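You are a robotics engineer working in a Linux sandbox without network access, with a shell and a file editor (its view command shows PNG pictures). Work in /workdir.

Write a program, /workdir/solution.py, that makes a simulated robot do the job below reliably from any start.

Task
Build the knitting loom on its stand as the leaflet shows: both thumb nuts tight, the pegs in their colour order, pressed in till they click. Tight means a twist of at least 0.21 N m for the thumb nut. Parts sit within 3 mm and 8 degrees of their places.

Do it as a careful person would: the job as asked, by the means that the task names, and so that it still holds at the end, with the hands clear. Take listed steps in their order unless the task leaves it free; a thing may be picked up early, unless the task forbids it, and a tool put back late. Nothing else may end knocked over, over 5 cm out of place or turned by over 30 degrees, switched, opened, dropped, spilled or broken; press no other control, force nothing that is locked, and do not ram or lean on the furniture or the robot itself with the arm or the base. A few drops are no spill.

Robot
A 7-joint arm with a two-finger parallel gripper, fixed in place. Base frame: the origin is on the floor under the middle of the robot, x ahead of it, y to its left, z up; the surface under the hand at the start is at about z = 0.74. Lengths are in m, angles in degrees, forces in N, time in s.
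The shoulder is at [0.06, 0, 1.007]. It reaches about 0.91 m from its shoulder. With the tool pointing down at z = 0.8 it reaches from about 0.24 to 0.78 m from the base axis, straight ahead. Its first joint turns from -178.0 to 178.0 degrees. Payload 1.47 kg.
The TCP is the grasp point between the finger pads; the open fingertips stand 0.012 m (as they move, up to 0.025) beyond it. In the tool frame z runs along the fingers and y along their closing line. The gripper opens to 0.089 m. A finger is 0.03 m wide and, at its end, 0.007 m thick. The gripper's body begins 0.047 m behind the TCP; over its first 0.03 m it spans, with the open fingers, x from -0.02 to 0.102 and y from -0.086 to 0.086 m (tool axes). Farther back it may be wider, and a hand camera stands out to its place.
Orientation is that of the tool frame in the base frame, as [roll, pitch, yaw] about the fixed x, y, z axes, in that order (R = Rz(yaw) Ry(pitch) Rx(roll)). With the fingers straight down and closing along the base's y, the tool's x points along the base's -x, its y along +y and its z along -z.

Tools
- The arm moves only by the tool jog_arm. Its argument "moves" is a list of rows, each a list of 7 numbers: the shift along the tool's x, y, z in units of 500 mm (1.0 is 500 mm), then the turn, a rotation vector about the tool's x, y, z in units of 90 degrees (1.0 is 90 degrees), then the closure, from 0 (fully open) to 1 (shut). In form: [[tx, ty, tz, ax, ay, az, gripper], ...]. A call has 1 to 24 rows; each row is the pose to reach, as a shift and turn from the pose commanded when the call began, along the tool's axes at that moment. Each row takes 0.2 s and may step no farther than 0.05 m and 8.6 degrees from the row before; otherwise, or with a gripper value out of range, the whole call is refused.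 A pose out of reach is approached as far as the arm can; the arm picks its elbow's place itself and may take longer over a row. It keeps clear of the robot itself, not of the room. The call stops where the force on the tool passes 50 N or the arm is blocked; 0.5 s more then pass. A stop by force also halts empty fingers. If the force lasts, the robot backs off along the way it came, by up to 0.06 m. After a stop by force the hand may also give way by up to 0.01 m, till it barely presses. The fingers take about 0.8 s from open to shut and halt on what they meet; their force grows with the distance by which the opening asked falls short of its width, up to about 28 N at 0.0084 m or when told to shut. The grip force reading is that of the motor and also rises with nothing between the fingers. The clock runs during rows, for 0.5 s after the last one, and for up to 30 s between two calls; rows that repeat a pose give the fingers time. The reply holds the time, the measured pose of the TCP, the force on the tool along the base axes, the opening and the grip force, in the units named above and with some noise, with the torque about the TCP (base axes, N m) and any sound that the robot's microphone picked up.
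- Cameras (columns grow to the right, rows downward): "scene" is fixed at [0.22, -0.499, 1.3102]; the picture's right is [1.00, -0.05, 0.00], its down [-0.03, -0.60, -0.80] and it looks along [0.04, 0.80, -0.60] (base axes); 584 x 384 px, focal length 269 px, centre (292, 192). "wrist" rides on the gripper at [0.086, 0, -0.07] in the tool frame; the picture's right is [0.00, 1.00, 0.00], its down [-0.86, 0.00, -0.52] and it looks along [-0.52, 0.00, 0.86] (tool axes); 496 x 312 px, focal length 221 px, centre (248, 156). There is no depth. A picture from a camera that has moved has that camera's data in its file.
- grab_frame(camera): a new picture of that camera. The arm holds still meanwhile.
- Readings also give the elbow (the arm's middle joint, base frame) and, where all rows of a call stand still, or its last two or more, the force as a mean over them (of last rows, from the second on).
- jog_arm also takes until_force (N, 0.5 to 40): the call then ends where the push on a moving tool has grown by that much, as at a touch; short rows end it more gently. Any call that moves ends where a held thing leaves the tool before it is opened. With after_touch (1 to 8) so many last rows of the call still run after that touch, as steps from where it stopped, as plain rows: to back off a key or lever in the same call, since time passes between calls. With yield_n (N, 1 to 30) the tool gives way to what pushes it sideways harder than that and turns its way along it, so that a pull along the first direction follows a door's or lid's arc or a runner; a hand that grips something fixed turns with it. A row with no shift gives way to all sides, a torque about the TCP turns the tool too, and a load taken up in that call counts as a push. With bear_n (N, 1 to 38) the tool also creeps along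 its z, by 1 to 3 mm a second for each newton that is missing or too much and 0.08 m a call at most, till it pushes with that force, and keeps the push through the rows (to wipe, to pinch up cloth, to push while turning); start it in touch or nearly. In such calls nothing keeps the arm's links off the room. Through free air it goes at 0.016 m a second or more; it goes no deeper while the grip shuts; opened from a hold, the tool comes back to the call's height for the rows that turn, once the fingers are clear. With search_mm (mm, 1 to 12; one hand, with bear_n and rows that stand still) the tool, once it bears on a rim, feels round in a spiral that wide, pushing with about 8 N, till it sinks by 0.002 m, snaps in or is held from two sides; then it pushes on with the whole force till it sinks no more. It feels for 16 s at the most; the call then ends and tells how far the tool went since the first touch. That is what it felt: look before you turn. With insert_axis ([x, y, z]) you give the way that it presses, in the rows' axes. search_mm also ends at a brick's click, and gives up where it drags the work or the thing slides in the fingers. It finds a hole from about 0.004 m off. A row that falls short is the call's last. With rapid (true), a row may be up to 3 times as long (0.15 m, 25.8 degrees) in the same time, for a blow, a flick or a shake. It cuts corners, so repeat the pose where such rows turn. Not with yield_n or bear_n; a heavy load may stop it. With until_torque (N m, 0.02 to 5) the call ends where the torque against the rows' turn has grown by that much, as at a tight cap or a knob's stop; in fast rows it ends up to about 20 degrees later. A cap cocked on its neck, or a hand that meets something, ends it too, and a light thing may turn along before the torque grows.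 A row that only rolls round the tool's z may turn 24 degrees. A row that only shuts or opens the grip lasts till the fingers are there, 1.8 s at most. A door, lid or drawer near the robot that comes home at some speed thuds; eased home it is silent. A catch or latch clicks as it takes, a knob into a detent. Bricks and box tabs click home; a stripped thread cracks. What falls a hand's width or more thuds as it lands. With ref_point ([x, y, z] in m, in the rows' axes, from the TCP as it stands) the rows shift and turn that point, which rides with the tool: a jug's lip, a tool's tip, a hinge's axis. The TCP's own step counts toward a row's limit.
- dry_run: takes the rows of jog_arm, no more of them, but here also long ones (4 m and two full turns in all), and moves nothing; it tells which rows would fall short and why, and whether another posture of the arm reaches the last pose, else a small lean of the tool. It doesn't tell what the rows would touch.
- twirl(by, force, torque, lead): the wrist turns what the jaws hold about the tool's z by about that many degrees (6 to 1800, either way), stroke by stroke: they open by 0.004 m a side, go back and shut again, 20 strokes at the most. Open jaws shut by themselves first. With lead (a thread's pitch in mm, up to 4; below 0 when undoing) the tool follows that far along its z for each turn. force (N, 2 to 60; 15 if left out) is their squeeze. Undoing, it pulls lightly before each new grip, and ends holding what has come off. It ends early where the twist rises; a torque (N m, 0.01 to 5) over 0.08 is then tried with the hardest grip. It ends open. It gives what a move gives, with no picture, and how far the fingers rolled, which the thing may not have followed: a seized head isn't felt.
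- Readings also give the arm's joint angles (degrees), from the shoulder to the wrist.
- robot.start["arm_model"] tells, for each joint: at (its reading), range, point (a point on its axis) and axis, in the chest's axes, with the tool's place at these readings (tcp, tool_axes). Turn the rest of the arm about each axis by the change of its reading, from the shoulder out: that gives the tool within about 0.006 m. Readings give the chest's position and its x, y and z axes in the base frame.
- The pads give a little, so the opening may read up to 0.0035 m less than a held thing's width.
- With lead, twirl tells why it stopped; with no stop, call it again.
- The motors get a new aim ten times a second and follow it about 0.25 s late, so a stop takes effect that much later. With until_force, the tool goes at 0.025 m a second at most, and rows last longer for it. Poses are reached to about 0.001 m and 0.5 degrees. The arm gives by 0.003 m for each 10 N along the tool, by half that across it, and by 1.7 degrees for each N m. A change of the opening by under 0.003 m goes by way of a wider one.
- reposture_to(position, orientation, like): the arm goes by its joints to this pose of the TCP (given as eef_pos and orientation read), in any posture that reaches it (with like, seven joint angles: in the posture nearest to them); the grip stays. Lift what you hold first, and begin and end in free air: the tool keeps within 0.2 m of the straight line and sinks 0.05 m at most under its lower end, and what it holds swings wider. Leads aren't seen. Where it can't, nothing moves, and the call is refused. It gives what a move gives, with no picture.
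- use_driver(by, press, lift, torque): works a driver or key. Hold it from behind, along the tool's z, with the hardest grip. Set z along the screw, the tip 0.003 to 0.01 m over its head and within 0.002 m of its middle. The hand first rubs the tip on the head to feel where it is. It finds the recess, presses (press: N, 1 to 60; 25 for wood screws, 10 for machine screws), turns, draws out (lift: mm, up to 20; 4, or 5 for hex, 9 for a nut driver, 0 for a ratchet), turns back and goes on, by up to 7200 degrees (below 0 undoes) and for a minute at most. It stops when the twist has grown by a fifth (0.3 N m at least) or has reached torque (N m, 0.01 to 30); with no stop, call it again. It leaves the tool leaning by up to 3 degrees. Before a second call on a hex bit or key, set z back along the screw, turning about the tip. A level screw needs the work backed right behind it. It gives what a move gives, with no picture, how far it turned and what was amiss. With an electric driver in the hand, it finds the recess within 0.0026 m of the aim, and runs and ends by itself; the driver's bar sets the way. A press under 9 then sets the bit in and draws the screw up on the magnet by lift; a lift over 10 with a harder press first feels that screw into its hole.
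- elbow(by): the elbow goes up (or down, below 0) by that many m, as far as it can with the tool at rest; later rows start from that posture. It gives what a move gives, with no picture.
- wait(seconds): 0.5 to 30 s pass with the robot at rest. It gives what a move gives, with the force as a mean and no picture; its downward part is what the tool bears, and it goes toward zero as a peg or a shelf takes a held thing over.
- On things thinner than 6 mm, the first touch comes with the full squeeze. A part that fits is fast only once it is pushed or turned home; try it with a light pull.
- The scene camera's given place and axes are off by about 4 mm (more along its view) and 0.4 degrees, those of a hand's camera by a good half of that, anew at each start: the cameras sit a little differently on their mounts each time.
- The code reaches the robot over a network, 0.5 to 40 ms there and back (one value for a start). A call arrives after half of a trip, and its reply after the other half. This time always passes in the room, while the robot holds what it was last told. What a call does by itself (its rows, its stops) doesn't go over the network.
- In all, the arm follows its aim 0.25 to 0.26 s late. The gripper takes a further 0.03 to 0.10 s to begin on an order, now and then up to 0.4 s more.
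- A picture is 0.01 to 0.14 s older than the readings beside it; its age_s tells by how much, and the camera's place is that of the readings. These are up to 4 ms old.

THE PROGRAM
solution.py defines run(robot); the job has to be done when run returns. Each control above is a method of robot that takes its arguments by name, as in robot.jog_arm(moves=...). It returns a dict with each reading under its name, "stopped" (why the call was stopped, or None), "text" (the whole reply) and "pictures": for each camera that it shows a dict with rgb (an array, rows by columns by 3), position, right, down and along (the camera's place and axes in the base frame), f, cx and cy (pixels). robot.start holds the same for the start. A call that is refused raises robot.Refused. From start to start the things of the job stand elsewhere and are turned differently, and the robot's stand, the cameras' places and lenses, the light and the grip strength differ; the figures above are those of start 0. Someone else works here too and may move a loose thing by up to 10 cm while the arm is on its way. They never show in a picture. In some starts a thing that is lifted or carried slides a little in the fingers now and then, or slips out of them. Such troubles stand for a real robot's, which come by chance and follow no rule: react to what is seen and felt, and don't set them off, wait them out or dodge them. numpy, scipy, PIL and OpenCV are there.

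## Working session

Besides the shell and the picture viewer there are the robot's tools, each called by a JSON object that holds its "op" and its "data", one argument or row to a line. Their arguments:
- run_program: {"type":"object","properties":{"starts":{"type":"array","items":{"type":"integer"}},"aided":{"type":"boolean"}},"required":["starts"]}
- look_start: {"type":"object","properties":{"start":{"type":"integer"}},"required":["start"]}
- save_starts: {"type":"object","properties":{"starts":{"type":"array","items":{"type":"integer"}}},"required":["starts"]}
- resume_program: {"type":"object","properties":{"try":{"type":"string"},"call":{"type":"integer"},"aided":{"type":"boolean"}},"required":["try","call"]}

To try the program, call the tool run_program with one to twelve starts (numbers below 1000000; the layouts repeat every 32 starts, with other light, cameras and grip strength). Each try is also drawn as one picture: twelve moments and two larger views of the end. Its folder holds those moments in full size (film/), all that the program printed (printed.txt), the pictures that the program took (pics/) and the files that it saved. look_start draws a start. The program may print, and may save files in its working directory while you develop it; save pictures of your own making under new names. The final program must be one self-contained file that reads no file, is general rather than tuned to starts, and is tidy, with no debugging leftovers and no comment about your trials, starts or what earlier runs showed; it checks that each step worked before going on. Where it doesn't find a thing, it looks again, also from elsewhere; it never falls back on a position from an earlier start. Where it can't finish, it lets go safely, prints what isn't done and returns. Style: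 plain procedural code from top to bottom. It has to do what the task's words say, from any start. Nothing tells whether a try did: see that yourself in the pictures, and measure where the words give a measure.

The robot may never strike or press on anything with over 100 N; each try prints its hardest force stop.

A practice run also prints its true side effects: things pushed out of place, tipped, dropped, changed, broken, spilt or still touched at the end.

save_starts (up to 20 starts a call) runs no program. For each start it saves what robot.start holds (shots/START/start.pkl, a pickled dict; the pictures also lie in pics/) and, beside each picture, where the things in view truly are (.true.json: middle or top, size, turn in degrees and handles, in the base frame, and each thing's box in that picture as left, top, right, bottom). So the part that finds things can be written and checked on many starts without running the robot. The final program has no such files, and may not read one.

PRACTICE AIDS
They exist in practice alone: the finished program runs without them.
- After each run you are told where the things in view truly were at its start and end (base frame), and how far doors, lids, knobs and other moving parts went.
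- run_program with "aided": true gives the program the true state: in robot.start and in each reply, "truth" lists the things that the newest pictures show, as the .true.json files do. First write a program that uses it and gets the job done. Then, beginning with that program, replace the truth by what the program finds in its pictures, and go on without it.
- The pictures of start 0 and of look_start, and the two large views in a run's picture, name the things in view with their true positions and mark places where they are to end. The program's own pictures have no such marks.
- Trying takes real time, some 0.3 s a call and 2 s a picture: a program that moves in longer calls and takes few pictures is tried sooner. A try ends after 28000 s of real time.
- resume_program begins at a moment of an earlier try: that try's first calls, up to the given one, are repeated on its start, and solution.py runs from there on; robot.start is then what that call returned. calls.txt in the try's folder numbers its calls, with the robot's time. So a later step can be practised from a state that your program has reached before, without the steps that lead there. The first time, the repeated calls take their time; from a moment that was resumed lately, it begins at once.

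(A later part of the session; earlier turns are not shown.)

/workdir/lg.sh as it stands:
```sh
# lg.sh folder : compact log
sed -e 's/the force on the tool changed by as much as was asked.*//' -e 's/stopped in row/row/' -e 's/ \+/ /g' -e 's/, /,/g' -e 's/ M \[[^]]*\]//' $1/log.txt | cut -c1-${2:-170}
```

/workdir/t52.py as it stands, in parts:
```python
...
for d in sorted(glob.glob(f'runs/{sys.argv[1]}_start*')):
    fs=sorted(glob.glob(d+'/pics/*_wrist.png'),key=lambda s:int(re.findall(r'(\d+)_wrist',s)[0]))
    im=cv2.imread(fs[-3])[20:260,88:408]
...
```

View /workdir/v/a.png

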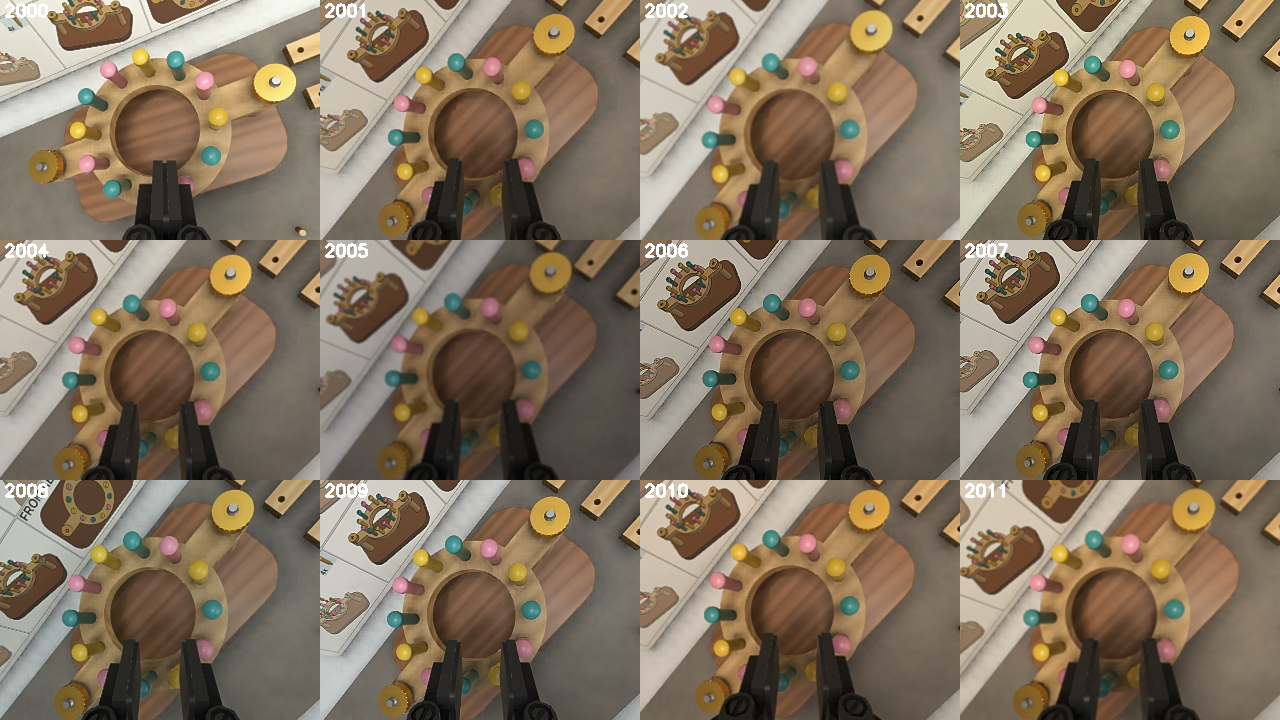

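{"op": "run_program", "data": {
  "starts": [2012,2013,2014,2015,2016,2017,2018,2019,2020,2021,2022,2023]
}}

```text
start 2012: the program ran to its end; ended at 1499 s after 690 calls; force stops 0; side effects: none; picture: runs/041_start2012/film.png
truly, at the start (base frame, m): loom ring middle [0.202, 0.51, 0.756], turned -83.0 degrees; wooden sleeve middle [0.459, 0.226, 0.776], turned 50.0 degrees; wooden sleeve middle [0.605, -0.048, 0.767], turned -50.0 degrees; thumb nut middle [0.264, 0.332, 0.756], turned 174.0 degrees; thumb nut middle [0.418, 0.122, 0.747], turned -127.0 degrees; teal loom peg middle [0.367, 0.318, 0.755], turned 170.0 degrees; pink loom peg middle [0.703, 0.112, 0.763], turned 53.0 degrees; teal loom peg middle [0.666, 0.192, 0.755], turned 40.0 degrees; yellow loom peg middle [0.782, 0.256, 0.763], turned 95.0 degrees; pink loom peg middle [0.481, 0.116, 0.755], turned -144.0 degrees; teal loom peg middle [0.488, 0.035, 0.763], turned 82.0 degrees; yellow loom peg middle [0.718, 0.224, 0.755], turned -151.0 degrees; pink loom peg middle [0.692, 0.047, 0.763], turned -78.0 degrees; teal loom peg middle [0.692, 0.093, 0.746], turned 167.0 degrees; yellow loom peg middle [0.767, 0.226, 0.763], turned -167.0 degrees
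truly, at the end (base frame, m): loom ring middle [0.485, 0.353, 0.829], turned 134.0 degrees; wooden sleeve middle [0.558, 0.279, 0.794], turned 51.0 degrees; wooden sleeve middle [0.412, 0.429, 0.794], turned -8.0 degrees; thumb nut middle [0.558, 0.279, 0.843], turned 117.0 degrees; thumb nut middle [0.412, 0.43, 0.843], turned -152.0 degrees; pink loom peg middle [0.514, 0.401, 0.849], turned -155.0 degrees; teal loom peg middle [0.487, 0.408, 0.848], turned 31.0 degrees; pink loom peg middle [0.533, 0.325, 0.849], turned 67.0 degrees; teal loom peg middle [0.493, 0.343, 0.773], turned 46.0 degrees; yellow loom peg middle [0.782, 0.256, 0.763], turned 95.0 degrees; pink loom peg middle [0.457, 0.306, 0.848], turned -62.0 degrees; teal loom peg middle [0.431, 0.354, 0.848], turned 156.0 degrees; pink loom peg middle [0.438, 0.382, 0.848], turned -33.0 degrees; teal loom peg middle [0.485, 0.298, 0.848], turned 101.0 degrees; loom stand middle [0.485, 0.354, 0.801], turned -46.0 degrees; loom project board middle [0.451, 0.317, 0.751], turned -45.0 degrees
Mishap: the peg doesn't take hold in its hole
Mishap: a peg can't be pushed
Mishap: a peg can't be pushed
Mishap: there is no way to grip a teal peg
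Mishap: there is no way to grip a teal peg
Mishap: there is no way to grip a teal peg
Stopped: a teal peg lies where the fingers can't get at it
Not done: 1 x teal peg.
Not done: 4 x yellow peg.

start 2013: the program ran to its end; ended at 1342 s after 742 calls; force stops 0; side effects: none; picture: runs/041_start2013/film.png
truly, at the start (base frame, m): loom ring middle [0.55, 0.46, 0.756], turned 169.0 degrees; wooden sleeve middle [0.416, -0.049, 0.776], turned -97.0 degrees; wooden sleeve middle [0.388, -0.198, 0.767], turned -94.0 degrees; thumb nut middle [0.408, 0.328, 0.756], turned -34.0 degrees; thumb nut middle [0.577, -0.162, 0.752], turned -131.0 degrees; pink loom peg middle [0.713, -0.13, 0.763], turned -123.0 degrees; teal loom peg middle [0.692, -0.037, 0.763], turned 115.0 degrees; yellow loom peg middle [0.396, 0.005, 0.763], turned 46.0 degrees; pink loom peg middle [0.63, -0.166, 0.752], turned 48.0 degrees; teal loom peg middle [0.413, 0.069, 0.755], turned -140.0 degrees; yellow loom peg middle [0.382, -0.153, 0.763], turned 155.0 degrees; pink loom peg middle [0.659, -0.129, 0.755], turned 154.0 degrees; teal loom peg middle [0.476, -0.004, 0.755], turned 70.0 degrees; pink loom peg middle [0.442, -0.095, 0.755], turned 159.0 degrees; teal loom peg middle [0.704, -0.162, 0.763], turned 54.0 degrees; yellow loom peg middle [0.494, -0.202, 0.763], turned 131.0 degrees
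truly, at the end (base frame, m): loom ring middle [0.594, 0.154, 0.829], turned -90.0 degrees; wooden sleeve middle [0.593, 0.261, 0.794], turned -50.0 degrees; wooden sleeve middle [0.594, 0.05, 0.794], turned -68.0 degrees; thumb nut middle [0.594, 0.05, 0.843], turned -104.0 degrees; thumb nut middle [0.593, 0.26, 0.843], turned -17.0 degrees; pink loom peg middle [0.647, 0.169, 0.848], turned -15.0 degrees; teal loom peg middle [0.633, 0.116, 0.848], turned -171.0 degrees; yellow loom peg middle [0.541, 0.168, 0.848], turned 121.0 degrees; pink loom peg middle [0.541, 0.14, 0.848], turned 177.0 degrees; teal loom peg middle [0.555, 0.115, 0.848], turned -103.0 degrees; yellow loom peg middle [0.608, 0.208, 0.848], turned 169.0 degrees; pink loom peg middle [0.58, 0.207, 0.849], turned 105.0 degrees; teal loom peg middle [0.633, 0.193, 0.848], turned 1.0 degrees; yellow loom peg middle [0.647, 0.141, 0.849], turned -33.0 degrees; pink loom peg middle [0.609, 0.101, 0.848], turned -62.0 degrees; teal loom peg middle [0.555, 0.193, 0.848], turned 100.0 degrees
The loom is built.

start 2014: the program ran to its end; ended at 1257 s after 688 calls; force stops 0; side effects: none; picture: runs/041_start2014/film.png
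truly, at the start (base frame, m): loom ring middle [0.163, 0.596, 0.756], turned -8.0 degrees; wooden sleeve middle [0.164, 0.362, 0.767], turned -15.0 degrees; wooden sleeve middle [0.479, 0.103, 0.776], turned -127.0 degrees; thumb nut middle [0.535, 0.457, 0.747], turned 98.0 degrees; thumb nut middle [0.607, 0.387, 0.747], turned 153.0 degrees; pink loom peg middle [0.667, 0.346, 0.763], turned 125.0 degrees; teal loom peg middle [0.564, 0.205, 0.755], turned 56.0 degrees; yellow loom peg middle [0.576, 0.108, 0.763], turned -55.0 degrees; pink loom peg middle [0.306, 0.243, 0.763], turned 146.0 degrees; teal loom peg middle [0.432, 0.235, 0.755], turned 41.0 degrees; yellow loom peg middle [0.452, 0.132, 0.755], turned 78.0 degrees; pink loom peg middle [0.401, 0.215, 0.755], turned 41.0 degrees; teal loom peg middle [0.706, 0.188, 0.763], turned -53.0 degrees; yellow loom peg middle [0.636, 0.118, 0.763], turned 143.0 degrees; pink loom peg middle [0.686, 0.262, 0.754], turned 159.0 degrees; teal loom peg middle [0.627, 0.161, 0.763], turned 84.0 degrees
truly, at the end (base frame, m): loom ring middle [0.415, 0.42, 0.829], turned -45.0 degrees; wooden sleeve middle [0.341, 0.494, 0.794], turned -85.0 degrees; thumb nut middle [0.341, 0.494, 0.843], turned -92.0 degrees; thumb nut middle [0.49, 0.347, 0.843], turned -81.0 degrees; pink loom peg middle [0.463, 0.393, 0.849], turned 153.0 degrees; teal loom peg middle [0.415, 0.475, 0.848], turned 32.0 degrees; yellow loom peg middle [0.444, 0.373, 0.849], turned -42.0 degrees; pink loom peg middle [0.388, 0.372, 0.848], turned 146.0 degrees; teal loom peg middle [0.416, 0.365, 0.848], turned 39.0 degrees; yellow loom peg middle [0.368, 0.393, 0.849], turned 136.0 degrees; pink loom peg middle [0.368, 0.447, 0.848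], turned -14.0 degrees; teal loom peg middle [0.36, 0.42, 0.848], turned 6.0 degrees; yellow loom peg middle [0.388, 0.468, 0.849], turned 159.0 degrees; pink loom peg middle [0.443, 0.468, 0.848], turned -118.0 degrees; teal loom peg middle [0.47, 0.421, 0.848], turned 144.0 degrees; yellow loom peg middle [0.463, 0.448, 0.848], turned 15.0 degrees
Mishap: a part is no longer where it was
The loom is built.

start 2015: the program ran to its end; ended at 1224 s after 593 calls; force stops 0; side effects: none; picture: runs/041_start2015/film.png
truly, at the start (base frame, m): loom ring middle [0.266, 0.654, 0.755], turned 134.0 degrees; wooden sleeve middle [0.342, 0.398, 0.776], turned 149.0 degrees; wooden sleeve middle [0.353, 0.265, 0.767], turned -35.0 degrees; thumb nut middle [0.488, 0.17, 0.756], turned 121.0 degrees; thumb nut middle [0.605, 0.243, 0.756], turned 68.0 degrees; pink loom peg middle [0.613, 0.08, 0.763], turned -67.0 degrees; teal loom peg middle [0.614, 0.328, 0.755], turned -131.0 degrees; yellow loom peg middle [0.387, 0.187, 0.763], turned -109.0 degrees; teal loom peg middle [0.536, 0.153, 0.755], turned -93.0 degrees; yellow loom peg middle [0.565, 0.27, 0.755], turned 88.0 degrees; pink loom peg middle [0.458, 0.276, 0.755], turned -109.0 degrees; teal loom peg middle [0.585, 0.096, 0.754], turned 3.0 degrees; yellow loom peg middle [0.653, 0.372, 0.755], turned 6.0 degrees; pink loom peg middle [0.59, 0.299, 0.755], turned -48.0 degrees; teal loom peg middle [0.743, 0.224, 0.763], turned -71.0 degrees
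truly, at the end (base frame, m): loom ring middle [0.49, 0.417, 0.829], turned 135.0 degrees; wooden sleeve middle [0.564, 0.343, 0.794], turned -36.0 degrees; thumb nut middle [0.565, 0.343, 0.843], turned 125.0 degrees; thumb nut middle [0.416, 0.491, 0.843], turned 72.0 degrees; pink loom peg middle [0.464, 0.37, 0.849], turned -36.0 degrees; teal loom peg middle [0.615, 0.324, 0.755], turned -127.0 degrees; teal loom peg middle [0.537, 0.153, 0.755], turned -93.0 degrees; yellow loom peg middle [0.259, 0.481, 0.755], turned -113.0 degrees; teal loom peg middle [0.586, 0.096, 0.754], turned 3.0 degrees; yellow loom peg middle [0.654, 0.373, 0.755], turned 6.0 degrees; pink loom peg middle [0.59, 0.299, 0.755], turned -48.0 degrees; teal loom peg middle [0.743, 0.224, 0.763], turned -71.0 degrees; yellow loom peg middle [0.779, 0.187, 0.763], turned -148.0 degrees; loom project board middle [0.451, 0.387, 0.751], turned -45.0 degrees; loom stand middle [0.49, 0.417, 0.801], turned -45.0 degrees; loom leaflet middle [0.656, 0.592, 0.873], turned -45.0 degrees
Mishap: there is no way to grip a pink peg
Mishap: there is no way to grip a pink peg
Mishap: there is no way to grip a pink peg
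Stopped: a pink peg lies where the fingers can't get at it
Not done: 1 x pink peg.
Not done: 4 x teal peg.
Not done: 4 x yellow peg.

start 2016: the program ran to its end; ended at 1291 s after 691 calls; force stops 0; side effects: none; picture: runs/041_start2016/film.png
truly, at the start (base frame, m): loom ring middle [0.272, 0.433, 0.756], turned -85.0 degrees; wooden sleeve middle [0.336, 0.201, 0.767], turned 173.0 degrees; wooden sleeve middle [0.587, -0.051, 0.767], turned 71.0 degrees; thumb nut middle [0.387, 0.13, 0.747], turned -67.0 degrees; thumb nut middle [0.426, 0.1, 0.747], turned -153.0 degrees; teal loom peg middle [0.682, -0.079, 0.763], turned 102.0 degrees; yellow loom peg middle [0.625, -0.006, 0.755], turned 58.0 degrees; pink loom peg middle [0.512, 0.018, 0.763], turned 52.0 degrees; teal loom peg middle [0.755, 0.056, 0.755], turned 123.0 degrees; yellow loom peg middle [0.7, 0.205, 0.755], turned -30.0 degrees; pink loom peg middle [0.454, 0.147, 0.755], turned 139.0 degrees; yellow loom peg middle [0.477, 0.041, 0.763], turned 146.0 degrees; pink loom peg middle [0.566, 0.107, 0.755], turned -100.0 degrees; teal loom peg middle [0.719, 0.261, 0.763], turned -42.0 degrees; yellow loom peg middle [0.559, 0.038, 0.755], turned 0.0 degrees
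truly, at the end (base frame, m): loom ring middle [0.558, 0.281, 0.829], turned 135.0 degrees; wooden sleeve middle [0.484, 0.356, 0.794], turned 112.0 degrees; thumb nut middle [0.632, 0.207, 0.843], turned -33.0 degrees; thumb nut middle [0.484, 0.356, 0.843], turned -150.0 degrees; pink loom peg middle [0.586, 0.329, 0.849], turned -105.0 degrees; teal loom peg middle [0.558, 0.226, 0.849], turned 103.0 degrees; yellow loom peg middle [0.531, 0.329, 0.849], turned 15.0 degrees; pink loom peg middle [0.531, 0.234, 0.849], turned 82.0 degrees; teal loom peg middle [0.613, 0.281, 0.848], turned 26.0 degrees; yellow loom peg middle [0.606, 0.309, 0.848], turned -149.0 degrees; pink loom peg middle [0.606, 0.254, 0.849], turned -152.0 degrees; teal loom peg middle [0.503, 0.281, 0.849], turned 11.0 degrees; yellow loom peg middle [0.586, 0.234, 0.849], turned 178.0 degrees; pink loom peg middle [0.51, 0.309, 0.848], turned 29.0 degrees; teal loom peg middle [0.558, 0.336, 0.849], turned -42.0 degrees; yellow loom peg middle [0.511, 0.254, 0.849], turned 119.0 degrees
Mishap: the peg isn't in the grip
Mishap: the peg isn't in the grip
The loom is built.

start 2017: the program ran to its end; ended at 1349 s after 736 calls; force stops 0; side effects: none; picture: runs/041_start2017/film.png
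truly, at the start (base frame, m): loom ring middle [0.264, 0.551, 0.756], turned 150.0 degrees; wooden sleeve middle [0.474, 0.105, 0.776], turned -89.0 degrees; wooden sleeve middle [0.678, 0.112, 0.776], turned -21.0 degrees; thumb nut middle [0.308, 0.296, 0.756], turned 180.0 degrees; thumb nut middle [0.387, 0.272, 0.756], turned 61.0 degrees; pink loom peg middle [0.752, 0.192, 0.755], turned 70.0 degrees; teal loom peg middle [0.39, 0.171, 0.763], turned 178.0 degrees; yellow loom peg middle [0.633, 0.155, 0.755], turned -121.0 degrees; pink loom peg middle [0.33, 0.229, 0.763], turned -87.0 degrees; yellow loom peg middle [0.601, 0.244, 0.755], turned 57.0 degrees; pink loom peg middle [0.513, 0.084, 0.755], turned -21.0 degrees; yellow loom peg middle [0.512, 0.004, 0.763], turned -126.0 degrees; pink loom peg middle [0.459, 0.064, 0.763], turned 57.0 degrees; teal loom peg middle [0.687, 0.176, 0.755], turned 63.0 degrees; yellow loom peg middle [0.634, 0.037, 0.763], turned -170.0 degrees
truly, at the end (base frame, m): loom ring middle [0.487, 0.353, 0.829], turned 135.0 degrees; wooden sleeve middle [0.413, 0.427, 0.794], turned 23.0 degrees; thumb nut middle [0.562, 0.279, 0.843], turned 120.0 degrees; thumb nut middle [0.413, 0.427, 0.843], turned 19.0 degrees; pink loom peg middle [0.46, 0.305, 0.848], turned 30.0 degrees; teal loom peg middle [0.487, 0.298, 0.848], turned 134.0 degrees; yellow loom peg middle [0.44, 0.326, 0.849], turned 170.0 degrees; pink loom peg middle [0.535, 0.326, 0.848], turned -102.0 degrees; teal loom peg middle [0.542, 0.353, 0.848], turned -138.0 degrees; yellow loom peg middle [0.535, 0.381, 0.848], turned 44.0 degrees; pink loom peg middle [0.514, 0.401, 0.848], turned 136.0 degrees; teal loom peg middle [0.432, 0.353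, 0.849], turned -73.0 degrees; yellow loom peg middle [0.515, 0.306, 0.849], turned -97.0 degrees; pink loom peg middle [0.44, 0.38, 0.849], turned 87.0 degrees; teal loom peg middle [0.487, 0.408, 0.848], turned 56.0 degrees; yellow loom peg middle [0.46, 0.401, 0.849], turned -140.0 degrees
The loom is built.

start 2018: the program ran to its end; ended at 1160 s after 521 calls; force stops 0; side effects: none; picture: runs/041_start2018/film.png
truly, at the start (base frame, m): loom ring middle [0.231, 0.429, 0.756], turned 146.0 degrees; wooden sleeve middle [0.458, 0.118, 0.776], turned 100.0 degrees; wooden sleeve middle [0.475, 0.03, 0.776], turned -122.0 degrees; thumb nut middle [0.34, 0.107, 0.747], turned -9.0 degrees; thumb nut middle [0.247, 0.201, 0.747], turned -23.0 degrees; pink loom peg middle [0.395, 0.207, 0.755], turned 86.0 degrees; teal loom peg middle [0.745, 0.034, 0.746], turned 134.0 degrees; yellow loom peg middle [0.391, 0.057, 0.763], turned -136.0 degrees; pink loom peg middle [0.626, -0.078, 0.763], turned -99.0 degrees; teal loom peg middle [0.606, 0.17, 0.755], turned 39.0 degrees; yellow loom peg middle [0.672, 0.266, 0.763], turned -14.0 degrees; pink loom peg middle [0.649, -0.017, 0.763], turned 172.0 degrees; teal loom peg middle [0.58, 0.05, 0.755], turned 40.0 degrees; yellow loom peg middle [0.613, 0.322, 0.763], turned -78.0 degrees; pink loom peg middle [0.687, 0.198, 0.755], turned 56.0 degrees; teal loom peg middle [0.763, 0.204, 0.763], turned -114.0 degrees
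truly, at the end (base frame, m): loom ring middle [0.494, 0.274, 0.829], turned 134.0 degrees; wooden sleeve middle [0.42, 0.35, 0.794], turned 125.0 degrees; wooden sleeve middle [0.566, 0.199, 0.794], turned -98.0 degrees; thumb nut middle [0.421, 0.35, 0.843], turned -2.0 degrees; thumb nut middle [0.567, 0.199, 0.843], turned -80.0 degrees; pink loom peg middle [0.522, 0.321, 0.848], turned -97.0 degrees; teal loom peg middle [0.493, 0.22, 0.848], turned -145.0 degrees; yellow loom peg middle [0.391, 0.057, 0.763], turned -136.0 degrees; pink loom peg middle [0.541, 0.246, 0.849], turned -69.0 degrees; teal loom peg middle [0.607, 0.169, 0.755], turned 40.0 degrees; yellow loom peg middle [0.672, 0.266, 0.763], turned -14.0 degrees; pink loom peg middle [0.466, 0.227, 0.848], turned -148.0 degrees; pink loom peg middle [0.447, 0.303, 0.848], turned 29.0 degrees; teal loom peg middle [0.496, 0.33, 0.849], turned -99.0 degrees; yellow loom peg middle [0.709, 0.025, 0.763], turned 149.0 degrees; loom stand middle [0.494, 0.274, 0.801], turned -46.0 degrees
Mishap: there is no way to grip a teal peg
Mishap: there is no way to grip a teal peg
Mishap: there is no way to grip a teal peg
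Stopped: a teal peg lies where the fingers can't get at it
Not done: 1 x teal peg.
Not done: 4 x yellow peg.

start 2019: the program ran to its end; ended at 1170 s after 609 calls; force stops 0; side effects: none; picture: runs/041_start2019/film.png
truly, at the start (base frame, m): loom ring middle [0.246, 0.593, 0.756], turned -173.0 degrees; wooden sleeve middle [0.319, 0.443, 0.776], turned -19.0 degrees; wooden sleeve middle [0.49, 0.103, 0.767], turned -175.0 degrees; thumb nut middle [0.352, 0.236, 0.747], turned 27.0 degrees; thumb nut middle [0.425, 0.26, 0.756], turned 22.0 degrees; pink loom peg middle [0.524, 0.182, 0.755], turned -133.0 degrees; teal loom peg middle [0.604, 0.049, 0.763], turned 130.0 degrees; yellow loom peg middle [0.498, 0.264, 0.755], turned -102.0 degrees; pink loom peg middle [0.647, 0.074, 0.763], turned 98.0 degrees; teal loom peg middle [0.605, 0.286, 0.774], turned 0.0 degrees; yellow loom peg middle [0.678, 0.343, 0.754], turned 122.0 degrees; pink loom peg middle [0.663, 0.127, 0.763], turned 158.0 degrees; teal loom peg middle [0.71, 0.205, 0.754], turned -137.0 degrees; yellow loom peg middle [0.538, 0.061, 0.746], turned -129.0 degrees; pink loom peg middle [0.587, 0.102, 0.754], turned 68.0 degrees; teal loom peg middle [0.426, 0.179, 0.763], turned -156.0 degrees
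truly, at the end (base frame, m): loom ring middle [0.488, 0.424, 0.829], turned 135.0 degrees; thumb nut middle [0.413, 0.498, 0.843], turned 33.0 degrees; thumb nut middle [0.561, 0.35, 0.843], turned 13.0 degrees; pink loom peg middle [0.536, 0.397, 0.848], turned 135.0 degrees; teal loom peg middle [0.543, 0.424, 0.848], turned -170.0 degrees; yellow loom peg middle [0.516, 0.376, 0.848], turned -149.0 degrees; pink loom peg middle [0.44, 0.451, 0.849], turned 144.0 degrees; teal loom peg middle [0.488, 0.369, 0.848], turned -30.0 degrees; yellow loom peg middle [0.536, 0.452, 0.848], turned -150.0 degrees; pink loom peg middle [0.461, 0.376, 0.849], turned -172.0 degrees; teal loom peg middle [0.488, 0.479, 0.849], turned 59.0 degrees; yellow loom peg middle [0.461, 0.472, 0.848], turned 84.0 degrees; pink loom peg middle [0.515, 0.472, 0.848], turned 44.0 degrees; teal loom peg middle [0.433, 0.424, 0.849], turned -110.0 degrees; yellow loom peg middle [0.441, 0.397, 0.849], turned 136.0 degrees; loom stand middle [0.487, 0.424, 0.801], turned -45.0 degrees
The loom is built.

start 2020: the program ran to its end; ended at 1311 s after 713 calls; force stops 0; side effects: none; picture: runs/041_start2020/film.png
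truly, at the start (base frame, m): loom ring middle [0.204, 0.468, 0.756], turned -118.0 degrees; wooden sleeve middle [0.246, 0.207, 0.767], turned 21.0 degrees; wooden sleeve middle [0.655, 0.015, 0.767], turned -109.0 degrees; thumb nut middle [0.393, 0.137, 0.756], turned 15.0 degrees; thumb nut middle [0.339, 0.165, 0.756], turned -127.0 degrees; pink loom peg middle [0.713, 0.233, 0.763], turned -120.0 degrees; teal loom peg middle [0.614, 0.089, 0.762], turned 155.0 degrees; yellow loom peg middle [0.462, 0.155, 0.755], turned 78.0 degrees; pink loom peg middle [0.725, 0.063, 0.763], turned -34.0 degrees; teal loom peg middle [0.517, 0.167, 0.755], turned 160.0 degrees; yellow loom peg middle [0.43, 0.099, 0.755], turned 94.0 degrees; pink loom peg middle [0.326, 0.273, 0.755], turned 1.0 degrees; teal loom peg middle [0.688, 0.25, 0.763], turned 68.0 degrees; yellow loom peg middle [0.28, 0.257, 0.755], turned 113.0 degrees; pink loom peg middle [0.36, 0.22, 0.755], turned 20.0 degrees; teal loom peg middle [0.624, -0.033, 0.763], turned -23.0 degrees
truly, at the end (base frame, m): loom ring middle [0.449, 0.315, 0.829], turned 134.0 degrees; thumb nut middle [0.522, 0.239, 0.843], turned -11.0 degrees; thumb nut middle [0.376, 0.389, 0.843], turned -107.0 degrees; pink loom peg middle [0.497, 0.287, 0.849], turned -60.0 degrees; teal loom peg middle [0.448, 0.26, 0.848], turned 137.0 degrees; yellow loom peg middle [0.422, 0.363, 0.848], turned 31.0 degrees; pink loom peg middle [0.402, 0.343, 0.849], turned 12.0 degrees; teal loom peg middle [0.45, 0.37, 0.848], turned 16.0 degrees; yellow loom peg middle [0.476, 0.267, 0.848], turned -149.0 degrees; pink loom peg middle [0.477, 0.362, 0.848], turned -15.0 degrees; teal loom peg middle [0.394, 0.316, 0.849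], turned 113.0 degrees; pink loom peg middle [0.421, 0.268, 0.848], turned -45.0 degrees; teal loom peg middle [0.504, 0.314, 0.848], turned 52.0 degrees; yellow loom peg middle [0.498, 0.342, 0.848], turned -77.0 degrees; loom stand middle [0.449, 0.314, 0.801], turned -46.0 degrees; loom project board middle [0.416, 0.281, 0.751], turned -45.0 degrees
Mishap: the nut isn't in the grip
The loom is built.

start 2021: the program ran to its end; ended at 1215 s after 621 calls; force stops 0; side effects: none; picture: runs/041_start2021/film.png
truly, at the start (base frame, m): loom ring middle [0.104, 0.625, 0.756], turned 126.0 degrees; wooden sleeve middle [0.192, 0.347, 0.767], turned -175.0 degrees; wooden sleeve middle [0.215, 0.46, 0.776], turned 138.0 degrees; thumb nut middle [0.301, 0.636, 0.756], turned 151.0 degrees; thumb nut middle [0.56, 0.146, 0.747], turned 53.0 degrees; pink loom peg middle [0.576, 0.209, 0.763], turned 148.0 degrees; teal loom peg middle [0.42, 0.11, 0.746], turned -122.0 degrees; yellow loom peg middle [0.227, 0.408, 0.755], turned 42.0 degrees; pink loom peg middle [0.537, 0.445, 0.763], turned -30.0 degrees; teal loom peg middle [0.269, 0.239, 0.763], turned -63.0 degrees; pink loom peg middle [0.632, 0.252, 0.763], turned 176.0 degrees; teal loom peg middle [0.465, 0.246, 0.755], turned -131.0 degrees; yellow loom peg middle [0.477, 0.301, 0.755], turned 54.0 degrees; pink loom peg middle [0.673, 0.256, 0.763], turned 111.0 degrees; teal loom peg middle [0.613, 0.332, 0.755], turned 80.0 degrees; yellow loom peg middle [0.466, 0.086, 0.763], turned -154.0 degrees
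truly, at the end (base frame, m): loom ring middle [0.381, 0.46, 0.829], turned 134.0 degrees; wooden sleeve middle [0.307, 0.535, 0.794], turned 171.0 degrees; wooden sleeve middle [0.452, 0.385, 0.794], turned 111.0 degrees; thumb nut middle [0.307, 0.536, 0.843], turned 64.0 degrees; thumb nut middle [0.453, 0.385, 0.843], turned 59.0 degrees; pink loom peg middle [0.333, 0.488, 0.849], turned 179.0 degrees; teal loom peg middle [0.381, 0.515, 0.849], turned -151.0 degrees; yellow loom peg middle [0.333, 0.433, 0.848], turned 123.0 degrees; pink loom peg middle [0.352, 0.413, 0.849], turned -73.0 degrees; teal loom peg middle [0.326, 0.461, 0.849], turned -32.0 degrees; yellow loom peg middle [0.408, 0.412, 0.848], turned -163.0 degrees; pink loom peg middle [0.428, 0.432, 0.849], turned -168.0 degrees; teal loom peg middle [0.38, 0.405, 0.848], turned -43.0 degrees; yellow loom peg middle [0.429, 0.487, 0.848], turned -32.0 degrees; pink loom peg middle [0.409, 0.507, 0.849], turned 140.0 degrees; teal loom peg middle [0.436, 0.459, 0.848], turned 30.0 degrees
The loom is built.

start 2022: the program ran to its end; ended at 1366 s after 739 calls; force stops 0; side effects: none; picture: runs/041_start2022/film.png
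truly, at the start (base frame, m): loom ring middle [0.268, 0.586, 0.755], turned -110.0 degrees; wooden sleeve middle [0.475, 0.196, 0.749], turned -56.0 degrees; wooden sleeve middle [0.452, 0.295, 0.776], turned 16.0 degrees; thumb nut middle [0.325, 0.377, 0.752], turned 164.0 degrees; thumb nut middle [0.458, 0.223, 0.747], turned 18.0 degrees; pink loom peg middle [0.72, 0.092, 0.763], turned -149.0 degrees; teal loom peg middle [0.579, 0.16, 0.755], turned 113.0 degrees; yellow loom peg middle [0.653, 0.194, 0.755], turned -106.0 degrees; pink loom peg middle [0.762, 0.392, 0.763], turned -122.0 degrees; teal loom peg middle [0.512, 0.312, 0.755], turned 172.0 degrees; yellow loom peg middle [0.445, 0.386, 0.755], turned 164.0 degrees; pink loom peg middle [0.853, 0.224, 0.763], turned -90.0 degrees; teal loom peg middle [0.646, 0.055, 0.763], turned -166.0 degrees; yellow loom peg middle [0.672, 0.117, 0.755], turned 128.0 degrees; pink loom peg middle [0.563, 0.26, 0.755], turned 126.0 degrees; teal loom peg middle [0.412, 0.281, 0.763], turned 164.0 degrees
truly, at the end (base frame, m): loom ring middle [0.559, 0.424, 0.829], turned 135.0 degrees; wooden sleeve middle [0.485, 0.499, 0.794], turned 17.0 degrees; wooden sleeve middle [0.633, 0.35, 0.794], turned 7.0 degrees; thumb nut middle [0.485, 0.499, 0.843], turned 153.0 degrees; thumb nut middle [0.633, 0.35, 0.843], turned -18.0 degrees; pink loom peg middle [0.511, 0.452, 0.849], turned -118.0 degrees; teal loom peg middle [0.559, 0.479, 0.848], turned 58.0 degrees; yellow loom peg middle [0.607, 0.452, 0.848], turned -173.0 degrees; pink loom peg middle [0.606, 0.396, 0.849], turned -137.0 degrees; teal loom peg middle [0.614, 0.424, 0.848], turned 44.0 degrees; yellow loom peg middle [0.511, 0.397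, 0.848], turned 134.0 degrees; pink loom peg middle [0.586, 0.472, 0.848], turned -60.0 degrees; teal loom peg middle [0.559, 0.369, 0.849], turned 179.0 degrees; yellow loom peg middle [0.586, 0.376, 0.848], turned -149.0 degrees; pink loom peg middle [0.531, 0.377, 0.848], turned 136.0 degrees; teal loom peg middle [0.504, 0.424, 0.849], turned -164.0 degrees
The loom is built.

start 2023: the program ran to its end; ended at 1386 s after 759 calls; force stops 0; side effects: none; picture: runs/041_start2023/film.png
truly, at the start (base frame, m): loom ring middle [0.23, 0.589, 0.756], turned -5.0 degrees; wooden sleeve middle [0.291, 0.233, 0.767], turned 96.0 degrees; wooden sleeve middle [0.157, 0.365, 0.749], turned 132.0 degrees; thumb nut middle [0.346, 0.337, 0.756], turned -68.0 degrees; thumb nut middle [0.24, 0.282, 0.747], turned 162.0 degrees; pink loom peg middle [0.686, 0.189, 0.755], turned 132.0 degrees; teal loom peg middle [0.513, 0.109, 0.755], turned 8.0 degrees; yellow loom peg middle [0.686, 0.255, 0.755], turned -118.0 degrees; pink loom peg middle [0.373, 0.153, 0.763], turned 14.0 degrees; teal loom peg middle [0.334, 0.208, 0.763], turned -124.0 degrees; yellow loom peg middle [0.672, 0.163, 0.763], turned -165.0 degrees; pink loom peg middle [0.612, 0.052, 0.763], turned -104.0 degrees; yellow loom peg middle [0.61, 0.168, 0.755], turned 72.0 degrees; pink loom peg middle [0.646, 0.294, 0.755], turned 79.0 degrees; teal loom peg middle [0.559, 0.005, 0.763], turned -117.0 degrees; yellow loom peg middle [0.46, 0.138, 0.755], turned -4.0 degrees
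truly, at the end (base frame, m): loom ring middle [0.452, 0.389, 0.829], turned -45.0 degrees; wooden sleeve middle [0.378, 0.462, 0.794], turned 82.0 degrees; thumb nut middle [0.526, 0.314, 0.843], turned 101.0 degrees; thumb nut middle [0.378, 0.462, 0.843], turned -66.0 degrees; pink loom peg middle [0.479, 0.436, 0.849], turned 137.0 degrees; teal loom peg middle [0.452, 0.444, 0.848], turned 30.0 degrees; yellow loom peg middle [0.424, 0.436, 0.848], turned 99.0 degrees; pink loom peg middle [0.404, 0.416, 0.849], turned 25.0 degrees; teal loom peg middle [0.452, 0.334, 0.848], turned -169.0 degrees; yellow loom peg middle [0.48, 0.341, 0.849], turned -121.0 degrees; pink loom peg middle [0.425, 0.341, 0.849], turned -59.0 degrees; teal loom peg middle [0.507, 0.389, 0.849], turned -118.0 degrees; yellow loom peg middle [0.5, 0.416, 0.848], turned -148.0 degrees; pink loom peg middle [0.5, 0.361, 0.848], turned -139.0 degrees; teal loom peg middle [0.397, 0.389, 0.849], turned -43.0 degrees; yellow loom peg middle [0.405, 0.361, 0.848], turned 137.0 degrees
Mishap: the ring isn't in the grip
Mishap: the nut isn't in the grip
The loom is built.
```

```bash
cd /workdir; cat > t53.py <<'E'
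# t53.py folder cols scale n n n : tiles of the wrist pictures with those call numbers (negative: from the end)
import sys,glob,cv2,numpy as np,re
d,cols,s=sys.argv[1],int(sys.argv[2]),float(sys.argv[3])
fs=sorted(glob.glob(d+'/pics/*_wrist.png'),key=lambda s:int(re.findall(r'(\d+)_wrist',s)[0]))
if len(sys.argv)==4: print([ (k,int(re.findall(r'(\d+)_wrist',f)[0])) for k,f in enumerate(fs)]); sys.exit()
ims=[]
for k in map(int,sys.argv[4:]):
    im=cv2.imread(fs[k]); cv2.putText(im,f"{k}:"+fs[k].split('/')[-1][:3],(4,16),0,0.55,(255,255,255),2); ims.append(im)
while len(ims)%cols: ims.append(ims[0]*0)
cv2.imwrite('v/a.png',cv2.resize(np.vstack([np.hstack(ims[k:k+cols]) for k in range(0,len(ims),cols)]),None,fx=s,fy=s,interpolation=cv2.INTER_AREA))
E
python3 t53.py runs/041_start2012 1 1; python3 t53.py runs/041_start2015 2 1.2 -2 -1; cp v/a.png v/b.png;  python3 t53.py runs/041_start2018 2 1.2 -2 -1; python3 -c "
import cv2,numpy as np
cv2.imwrite('v/a.png',np.vstack([cv2.imread('v/b.png'),cv2.imread('v/a.png')]))"
```

```text
[(0, 0), (1, 6), (2, 10), (3, 13), (4, 17), (5, 20), (6, 24), (7, 27), (8, 31), (9, 34), (10, 40), (11, 44), (12, 47), (13, 51), (14, 54), (15, 58), (16, 63), (17, 66), (18, 70), (19, 75), (20, 96), (21, 99), (22, 104), (23, 107), (24, 112), (25, 121), (26, 135), (27, 139), (28, 143), (29, 156), (30, 170), (31, 173), (32, 178), (33, 190), (34, 201), (35, 204), (36, 208), (37, 221), (38, 233), (39, 236), (40, 241), (41, 254), (42, 257), (43, 261), (44, 270), (45, 283), (46, 286), (47, 290), (48, 306), (49, 309), (50, 313), (51, 321), (52, 336), (53, 345), (54, 356), (55, 364), (56, 376), (57, 386), (58, 400), (59, 409), (60, 425), (61, 435), (62, 451), (63, 463), (64, 471), (65, 474), (66, 479), (67, 491), (68, 495), (69, 498), (70, 502), (71, 516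), (72, 525), (73, 534), (74, 539), (75, 543), (76, 554), (77, 570), (78, 573), (79, 577), (80, 581), (81, 588), (82, 596), (83, 599), (84, 603), (85, 606), (86, 613), (87, 623), (88, 626), (89, 630), (90, 635), (91, 640), (92, 651), (93, 654), (94, 658), (95, 663), (96, 668), (97, 681), (98, 684), (99, 687), (100, 691), (101, 696), (102, 699), (103, 703), (104, 707), (105, 711), (106, 714), (107, 718), (108, 722), (109, 727), (110, 730), (111, 736), (112, 741)]
```

View /workdir/v/a.png

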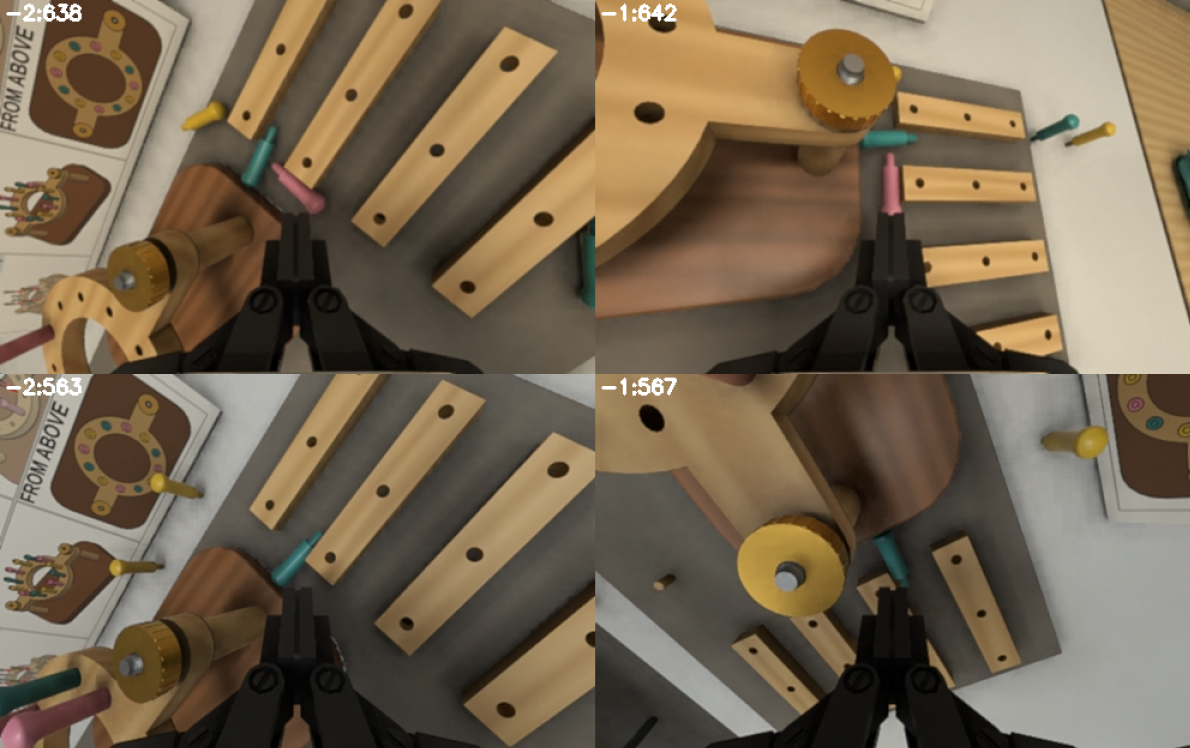

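```bash
cd /workdir && for d in runs/0[23]*_start*; do n=${d##*start}; m=$((n%32)); if [ $m = 31 -o $m = 2 ] && [ -f $d/log.txt ]; then echo "== $d layout $m"; sh lg.sh $d 170 | grep -E "MOVE|PUSH|NOWAY" | grep -E "(MOVE|PUSH) .peg\(0\.1[3-9][0-9],0\.[01]" ; fi; done; cat src/b_room.py
```

```text
== runs/023_start66 layout 2
== runs/029_start191 layout 31
798s c337 a62 MOVE ppeg(0.163,0.035,0.016 t88 az-94) lean 30 w 14 open 19 -> ppeg(0.055,0.065,0.110 t0 az-31) built 165 real 1426
949s c424 a70 MOVE tpeg(0.159,0.073,0.016 t86 az-175) lean 120 w 11 open 24 -> tpeg(-0.360,-0.110,0.007 t90 az-51) rest 292 real 1716
1161s c559 a85 MOVE ypeg(0.156,0.132,0.015 t88 az-39) lean 30 w 11 open 24 -> ypeg(0.278,-0.075,0.035 t0 az0) rest 212 real 2116
== runs/035_start194 layout 2
907s c393 a65 MOVE tpeg(0.165,0.056,0.016 t84 az175) lean -135 w 14 open 24 -> tpeg(-0.420,-0.090,0.007 t90 az132) rest 349 real 1395
== runs/036_start194 layout 2
937s c403 a65 MOVE tpeg(0.165,0.056,0.016 t84 az175) lean -135 w 14 open 24 -> tpeg(-0.260,0.010,0.016 t90 az-161) rest 349 real 1469
1198s c570 a84 MOVE ypeg(0.144,0.171,0.024 t0 az47) lean 0 w 14 open 24 -> ypeg(-0.011,-0.003,0.110 t0 az-29) built 84 real 1812
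== runs/038_start290 layout 2
== runs/039_start322 layout 2
1146s c552 a95 MOVE tpeg(0.165,0.056,0.016 t82 az176) lean -135 w 14 open 24 -> tpeg(-0.260,0.010,0.016 t90 az-161) rest 339 real 1772
1558s c803 a129 MOVE ypeg(0.144,0.170,0.024 t0 az55) lean 0 w 14 open 24 -> ypeg(0.015,0.104,0.109 t0 az-48) built 85 real 2400
== runs/039_start351 layout 31
912s c426 a82 PUSH tpeg(0.159,0.073,0.016 t86 az-175) [ 0. -13.09 0. ] 8 real 1433
970s c450 a87 PUSH tpeg(0.161,0.064,0.016 t84 az-171) [-0. 14.87 0. ] 22 real 1519
1025s c473 a92 PUSH tpeg(0.160,0.066,0.016 t83 az-171) [-2.08 13.44 0. ] 30 real 1596
1079s c497 a97 MOVE tpeg(0.160,0.070,0.016 t82 az-170) lean -135 w 14 open 19 -> tpeg(-0.200,-0.070,0.016 t90 az113) rest 213 real 1655
1184s c554 a105 MOVE ppeg(0.163,0.035,0.016 t86 az-93) lean 90 w 47 open 57 -> ppeg(-0.260,-0.090,0.016 t90 az164) rest 337 real 1791
# ---------------------------------------------------------------- what the arm may run into

def solid(thing, centre, half, corner=0.0, bore=0.0, floor=False):
    """A box in a thing's axes, with rounded upright edges and maybe a bore. Fingers may all but touch a floor."""
    return {"p": placed(thing, centre), "R": thing["R"], "half": np.array(half, float),
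            "corner": corner, "bore": bore, "floor": floor}


def column(thing, x, y, low, high, radius, bore=0.0):
    return solid(thing, [x, y, (low + high) / 2], [radius, radius, (high - low) / 2], radius, bore)


def distance(body, points):
    local = np.abs(within(body, points))
    x, y = (local[..., :2] - body["half"][:2] + body["corner"]).T
    flat = np.hypot(np.maximum(x, 0), np.maximum(y, 0)) + np.minimum(np.maximum(x, y), 0) - body["corner"]
    if body["bore"]:
        flat = np.maximum(flat, body["bore"] - np.hypot(local[..., 0], local[..., 1]).T)
    tall = local[..., 2].T - body["half"][2]
    return (np.hypot(np.maximum(flat, 0), np.maximum(tall, 0)) + np.minimum(np.maximum(flat, tall), 0)).T


def part_solids(part):
    if part["kind"] == "ring":
        h = RING_HEIGHT / 2
        return [column(part, 0, 0, 0, RING_HEIGHT, 0.069, 0.040)] + [
            solid(part, [side * 0.09, 0, h], [0.030, 0.014, h], 0.013) for side in (-1, 1)]
    return [column(part, 0, 0, piece[0][0], piece[-1][0], max(r for _, r in piece)) for piece in PROFILE[part["kind"]]]


def furniture():
    """Table, mat, racks, pins and stand."""
    board, stand = ROOM["board"], ROOM["stand"]
    h = (STAND_TOP - MAT_TOP) / 2
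    return ([solid(board, [0, 0.2, -0.4], [0.8, 0.4, 0.4], floor=True),
             solid(board, [0.002, 0, 0], [0.31, 0.14, MAT_TOP], floor=True),
             solid(board, [0.002, 0, 0], [0.31, 0.14, MAT_TOP - 0.005]),
             solid(stand, [0, 0, -h], [0.13, 0.075, h], 0.035, floor=True),
             solid(stand, [0, 0, -h - 0.005], [0.13, 0.075, h], 0.035)]
            + [solid(board, [0.23, v, 0], [0.06, 0.012, RACK_TOP]) for v in RACK_ROWS]
            + [column(board, side * 0.105, -0.095, 0, RACK_TOP, 0.003) for side in (-1, 1)]
            + [column(stand, side * ROD_OFFSET, 0, 0, ROD_LENGTH, 0.004) for side in (-1, 1)])


def obstacles(*but):
    board, page = ROOM["board"], ROOM["page"]
    doubt = page["doubt"]
    bodies = furniture() + [
        solid(page, [0, 0.10, -0.1], [0.21 + 5 * doubt, 0.20 + doubt, 0.1 + doubt]),
        solid(board, [0, 0.56, 0], [2, 0.2, 2]),
        solid(board, [-0.78, 0.2, 0], [0.2, 0.5, 2]),
        solid(board, [0.88, 0.2, 0], [0.2, 0.5, 2]),
        column({"p": ROOM["scene camera"], "R": np.eye(3)}, 0, 0, -0.03, 0.03, 0.03)]
    return bodies + [body for part in PARTS if not any(part is other for other in but) for body in part_solids(part)]


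def reach_of_tips(opening):
    """How far the fingertips stand beyond the TCP."""
    return np.sqrt(0.055 ** 2 - (0.035465 - (FULL_OPENING - opening) / 2) ** 2) - 0.030039


def balls(points, radius):
    return np.hstack([np.asarray(points, float), np.full((len(points), 1), radius)])


@functools.lru_cache(64)
def hand(opening):
    """Balls (x, y, z, radius) in the tool's axes that cover fingers, gripper, camera and last link."""
    across = np.linspace(-PAD_HALF, PAD_HALF, 7)
    boss = 0.0095 * turn([0, 1, 0], np.arange(-90, 91, 30))[:, :, 2] + [0, 0.0155, -0.017]
    finger = np.vstack([
        balls(grid(across, [0, 0.0072], [0]), 0),
        balls(grid([-PAD_HALF, PAD_HALF], [0, 0.0072], -0.005 * np.arange(1, 7)), 0),
        balls(grid(np.linspace(-0.0118, 0.0118, 5), [0.0037], -0.004 - 0.006 * np.arange(6)), 0.0037),
        balls(boss, 0),
        balls(grid([-0.005, 0, 0.005], [0.011], [-0.014, -0.021]), 0.0045),
        balls(grid([-0.008, 0, 0.008], [0.009], [-0.047]), 0.009),
        balls(grid([-0.004, 0.004], [0.008, 0.022], [-0.061]), 0.013),
        balls([[0, 0.034, -0.070]], 0.014)])
    finger[:, 1:3] += [opening / 2, reach_of_tips(opening)]
    link = (finger[-1, 1:3] + [0.035, -0.0895]) / 2
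    finger = np.vstack([finger, [0, *link, 0.022]])
    return np.vstack([
        finger, finger * [1, -1, 1, 1],
        balls(grid([-0.016, 0.016], [-0.036, -0.012, 0.012, 0.036], [-0.056]), 0.011),
        balls(grid([0], [-0.026, 0, 0.026], [-0.070]), 0.026),
        balls(grid([0], [-0.022, 0.022], [-0.095, -0.125]), 0.043),
        balls(grid([-0.042], [-0.007, 0.007], [-0.098, -0.118]), 0.020),
        balls([[0.0925, 0, -0.081]], 0.023),
        balls(np.linspace([0.042, 0, -0.120], [0.075, 0, -0.094], 3), 0.012),
        balls(grid([0], [0], [-0.16, -0.195, -0.23, -0.26]), 0.054)])


def part_balls(part):
    """Balls in a part's own axes that cover it."""
    if part["kind"] == "ring":
        arms = grid([-0.105, -0.08, 0.08, 0.105], [-0.007, 0.007], [0])
        return balls(np.vstack([PEG_HOLES * [0.9, 0.9, 0], PEG_HOLES * [1.1, 1.1, 0], arms]) + [0, 0, 0.007], 0.009)
    if part["kind"] == "nut":
        return balls([[0, 0, 0.007]], 0.015)
    radius = max(r for _, r in PROFILE[part["kind"]][-1])
    return balls(grid([0], [0], np.linspace(radius / 2, LENGTH[part["kind"]] - radius / 2, 6)), radius)


def spread(shape, p, R):
    """The balls of a shape at each of several poses."""
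    centres = p[:, None] + shape[:, :3] @ R.transpose(0, 2, 1)
    return np.concatenate([centres, np.broadcast_to(shape[:, 3:], (*centres.shape[:2], 1))], 2)


def clearance(shapes, bodies, enough=0.02):
    """For each row of balls, the least gap to any of the bodies."""
    gaps = np.full(len(shapes), enough)
    small = (shapes[..., 3] < 0.005).all(0)
    for group in (shapes[:, small], shapes[:, ~small]):
        if group.size == 0:
            continue
        centres, reach = group[..., :3], group[..., 3:] + enough
        low, high = ((centres + side * reach).T.astype(np.float32, order="C") for side in (-1, 1))
        lowest, highest = low.min((1, 2)), high.max((1, 2))
        for body in bodies:
            extent = np.abs(body["R"]) @ body["half"]
            least, most = (body["p"] - extent).tolist(), (body["p"] + extent).tolist()
            if (lowest > most).any() or (highest < least).any():
                continue
            ball, row = np.nonzero((low[0] < most[0]) & (high[0] > least[0]) & (low[1] < most[1])
                                   & (high[1] > least[1]) & (low[2] < most[2]) & (high[2] > least[2]))
            near = group[row, ball]
            gap = distance(body, near[:, :3]) - near[:, 3]
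            if body["floor"]:
                gap[(gap > 0.0005) & (near[:, 3] < 0.005)] = enough
            np.minimum.at(gaps, row, gap)
    return gaps
```

```bash
cd /workdir && sed -n 440,500p runs/041_start2012/calls.txt | tr '\n' ';'; python3 t53.py runs/041_start2012 3 0.85 60 61 62 63 64 65 66 67 68
```

```text
440 913.0 s jog_arm;441 913.7 s jog_arm;442 915.0 s jog_arm;443 916.3 s jog_arm;444 918.8 s reposture_to;445 920.3 s reposture_to;446 921.3 s wait;447 921.3 s grab_frame;448 923.6 s reposture_to;449 925.6 s reposture_to;450 926.7 s wait;451 926.7 s grab_frame;452 928.8 s reposture_to;453 929.8 s wait;454 929.8 s grab_frame;455 935.7 s reposture_to;456 936.5 s reposture_to;457 937.5 s wait;458 937.5 s grab_frame;459 939.9 s jog_arm;460 940.6 s jog_arm;461 943.6 s jog_arm;462 946.5 s jog_arm;463 947.8 s jog_arm;464 948.6 s jog_arm;465 950.1 s jog_arm;466 951.2 s jog_arm;467 955.4 s jog_arm;468 957.4 s reposture_to;469 959.4 s reposture_to;470 960.4 s wait;471 960.4 s grab_frame;472 963.3 s jog_arm;473 964.4 s jog_arm;474 965.1 s jog_arm;475 966.5 s jog_arm;476 967.6 s jog_arm;477 970.2 s reposture_to;478 972.0 s reposture_to;479 973.0 s wait;480 973.1 s grab_frame;481 976.6 s jog_arm;482 977.3 s jog_arm;483 979.0 s jog_arm;484 980.1 s jog_arm;485 981.0 s jog_arm;486 982.6 s jog_arm;487 984.5 s reposture_to;488 985.6 s wait;489 985.6 s grab_frame;490 987.2 s reposture_to;491 988.8 s reposture_to;492 990.0 s reposture_to;493 991.0 s wait;494 991.0 s grab_frame;495 993.1 s jog_arm;496 994.5 s reposture_to;497 995.6 s wait;498 995.6 s grab_frame;499 998.5 s jog_arm;500 999.8 s jog_arm;
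```

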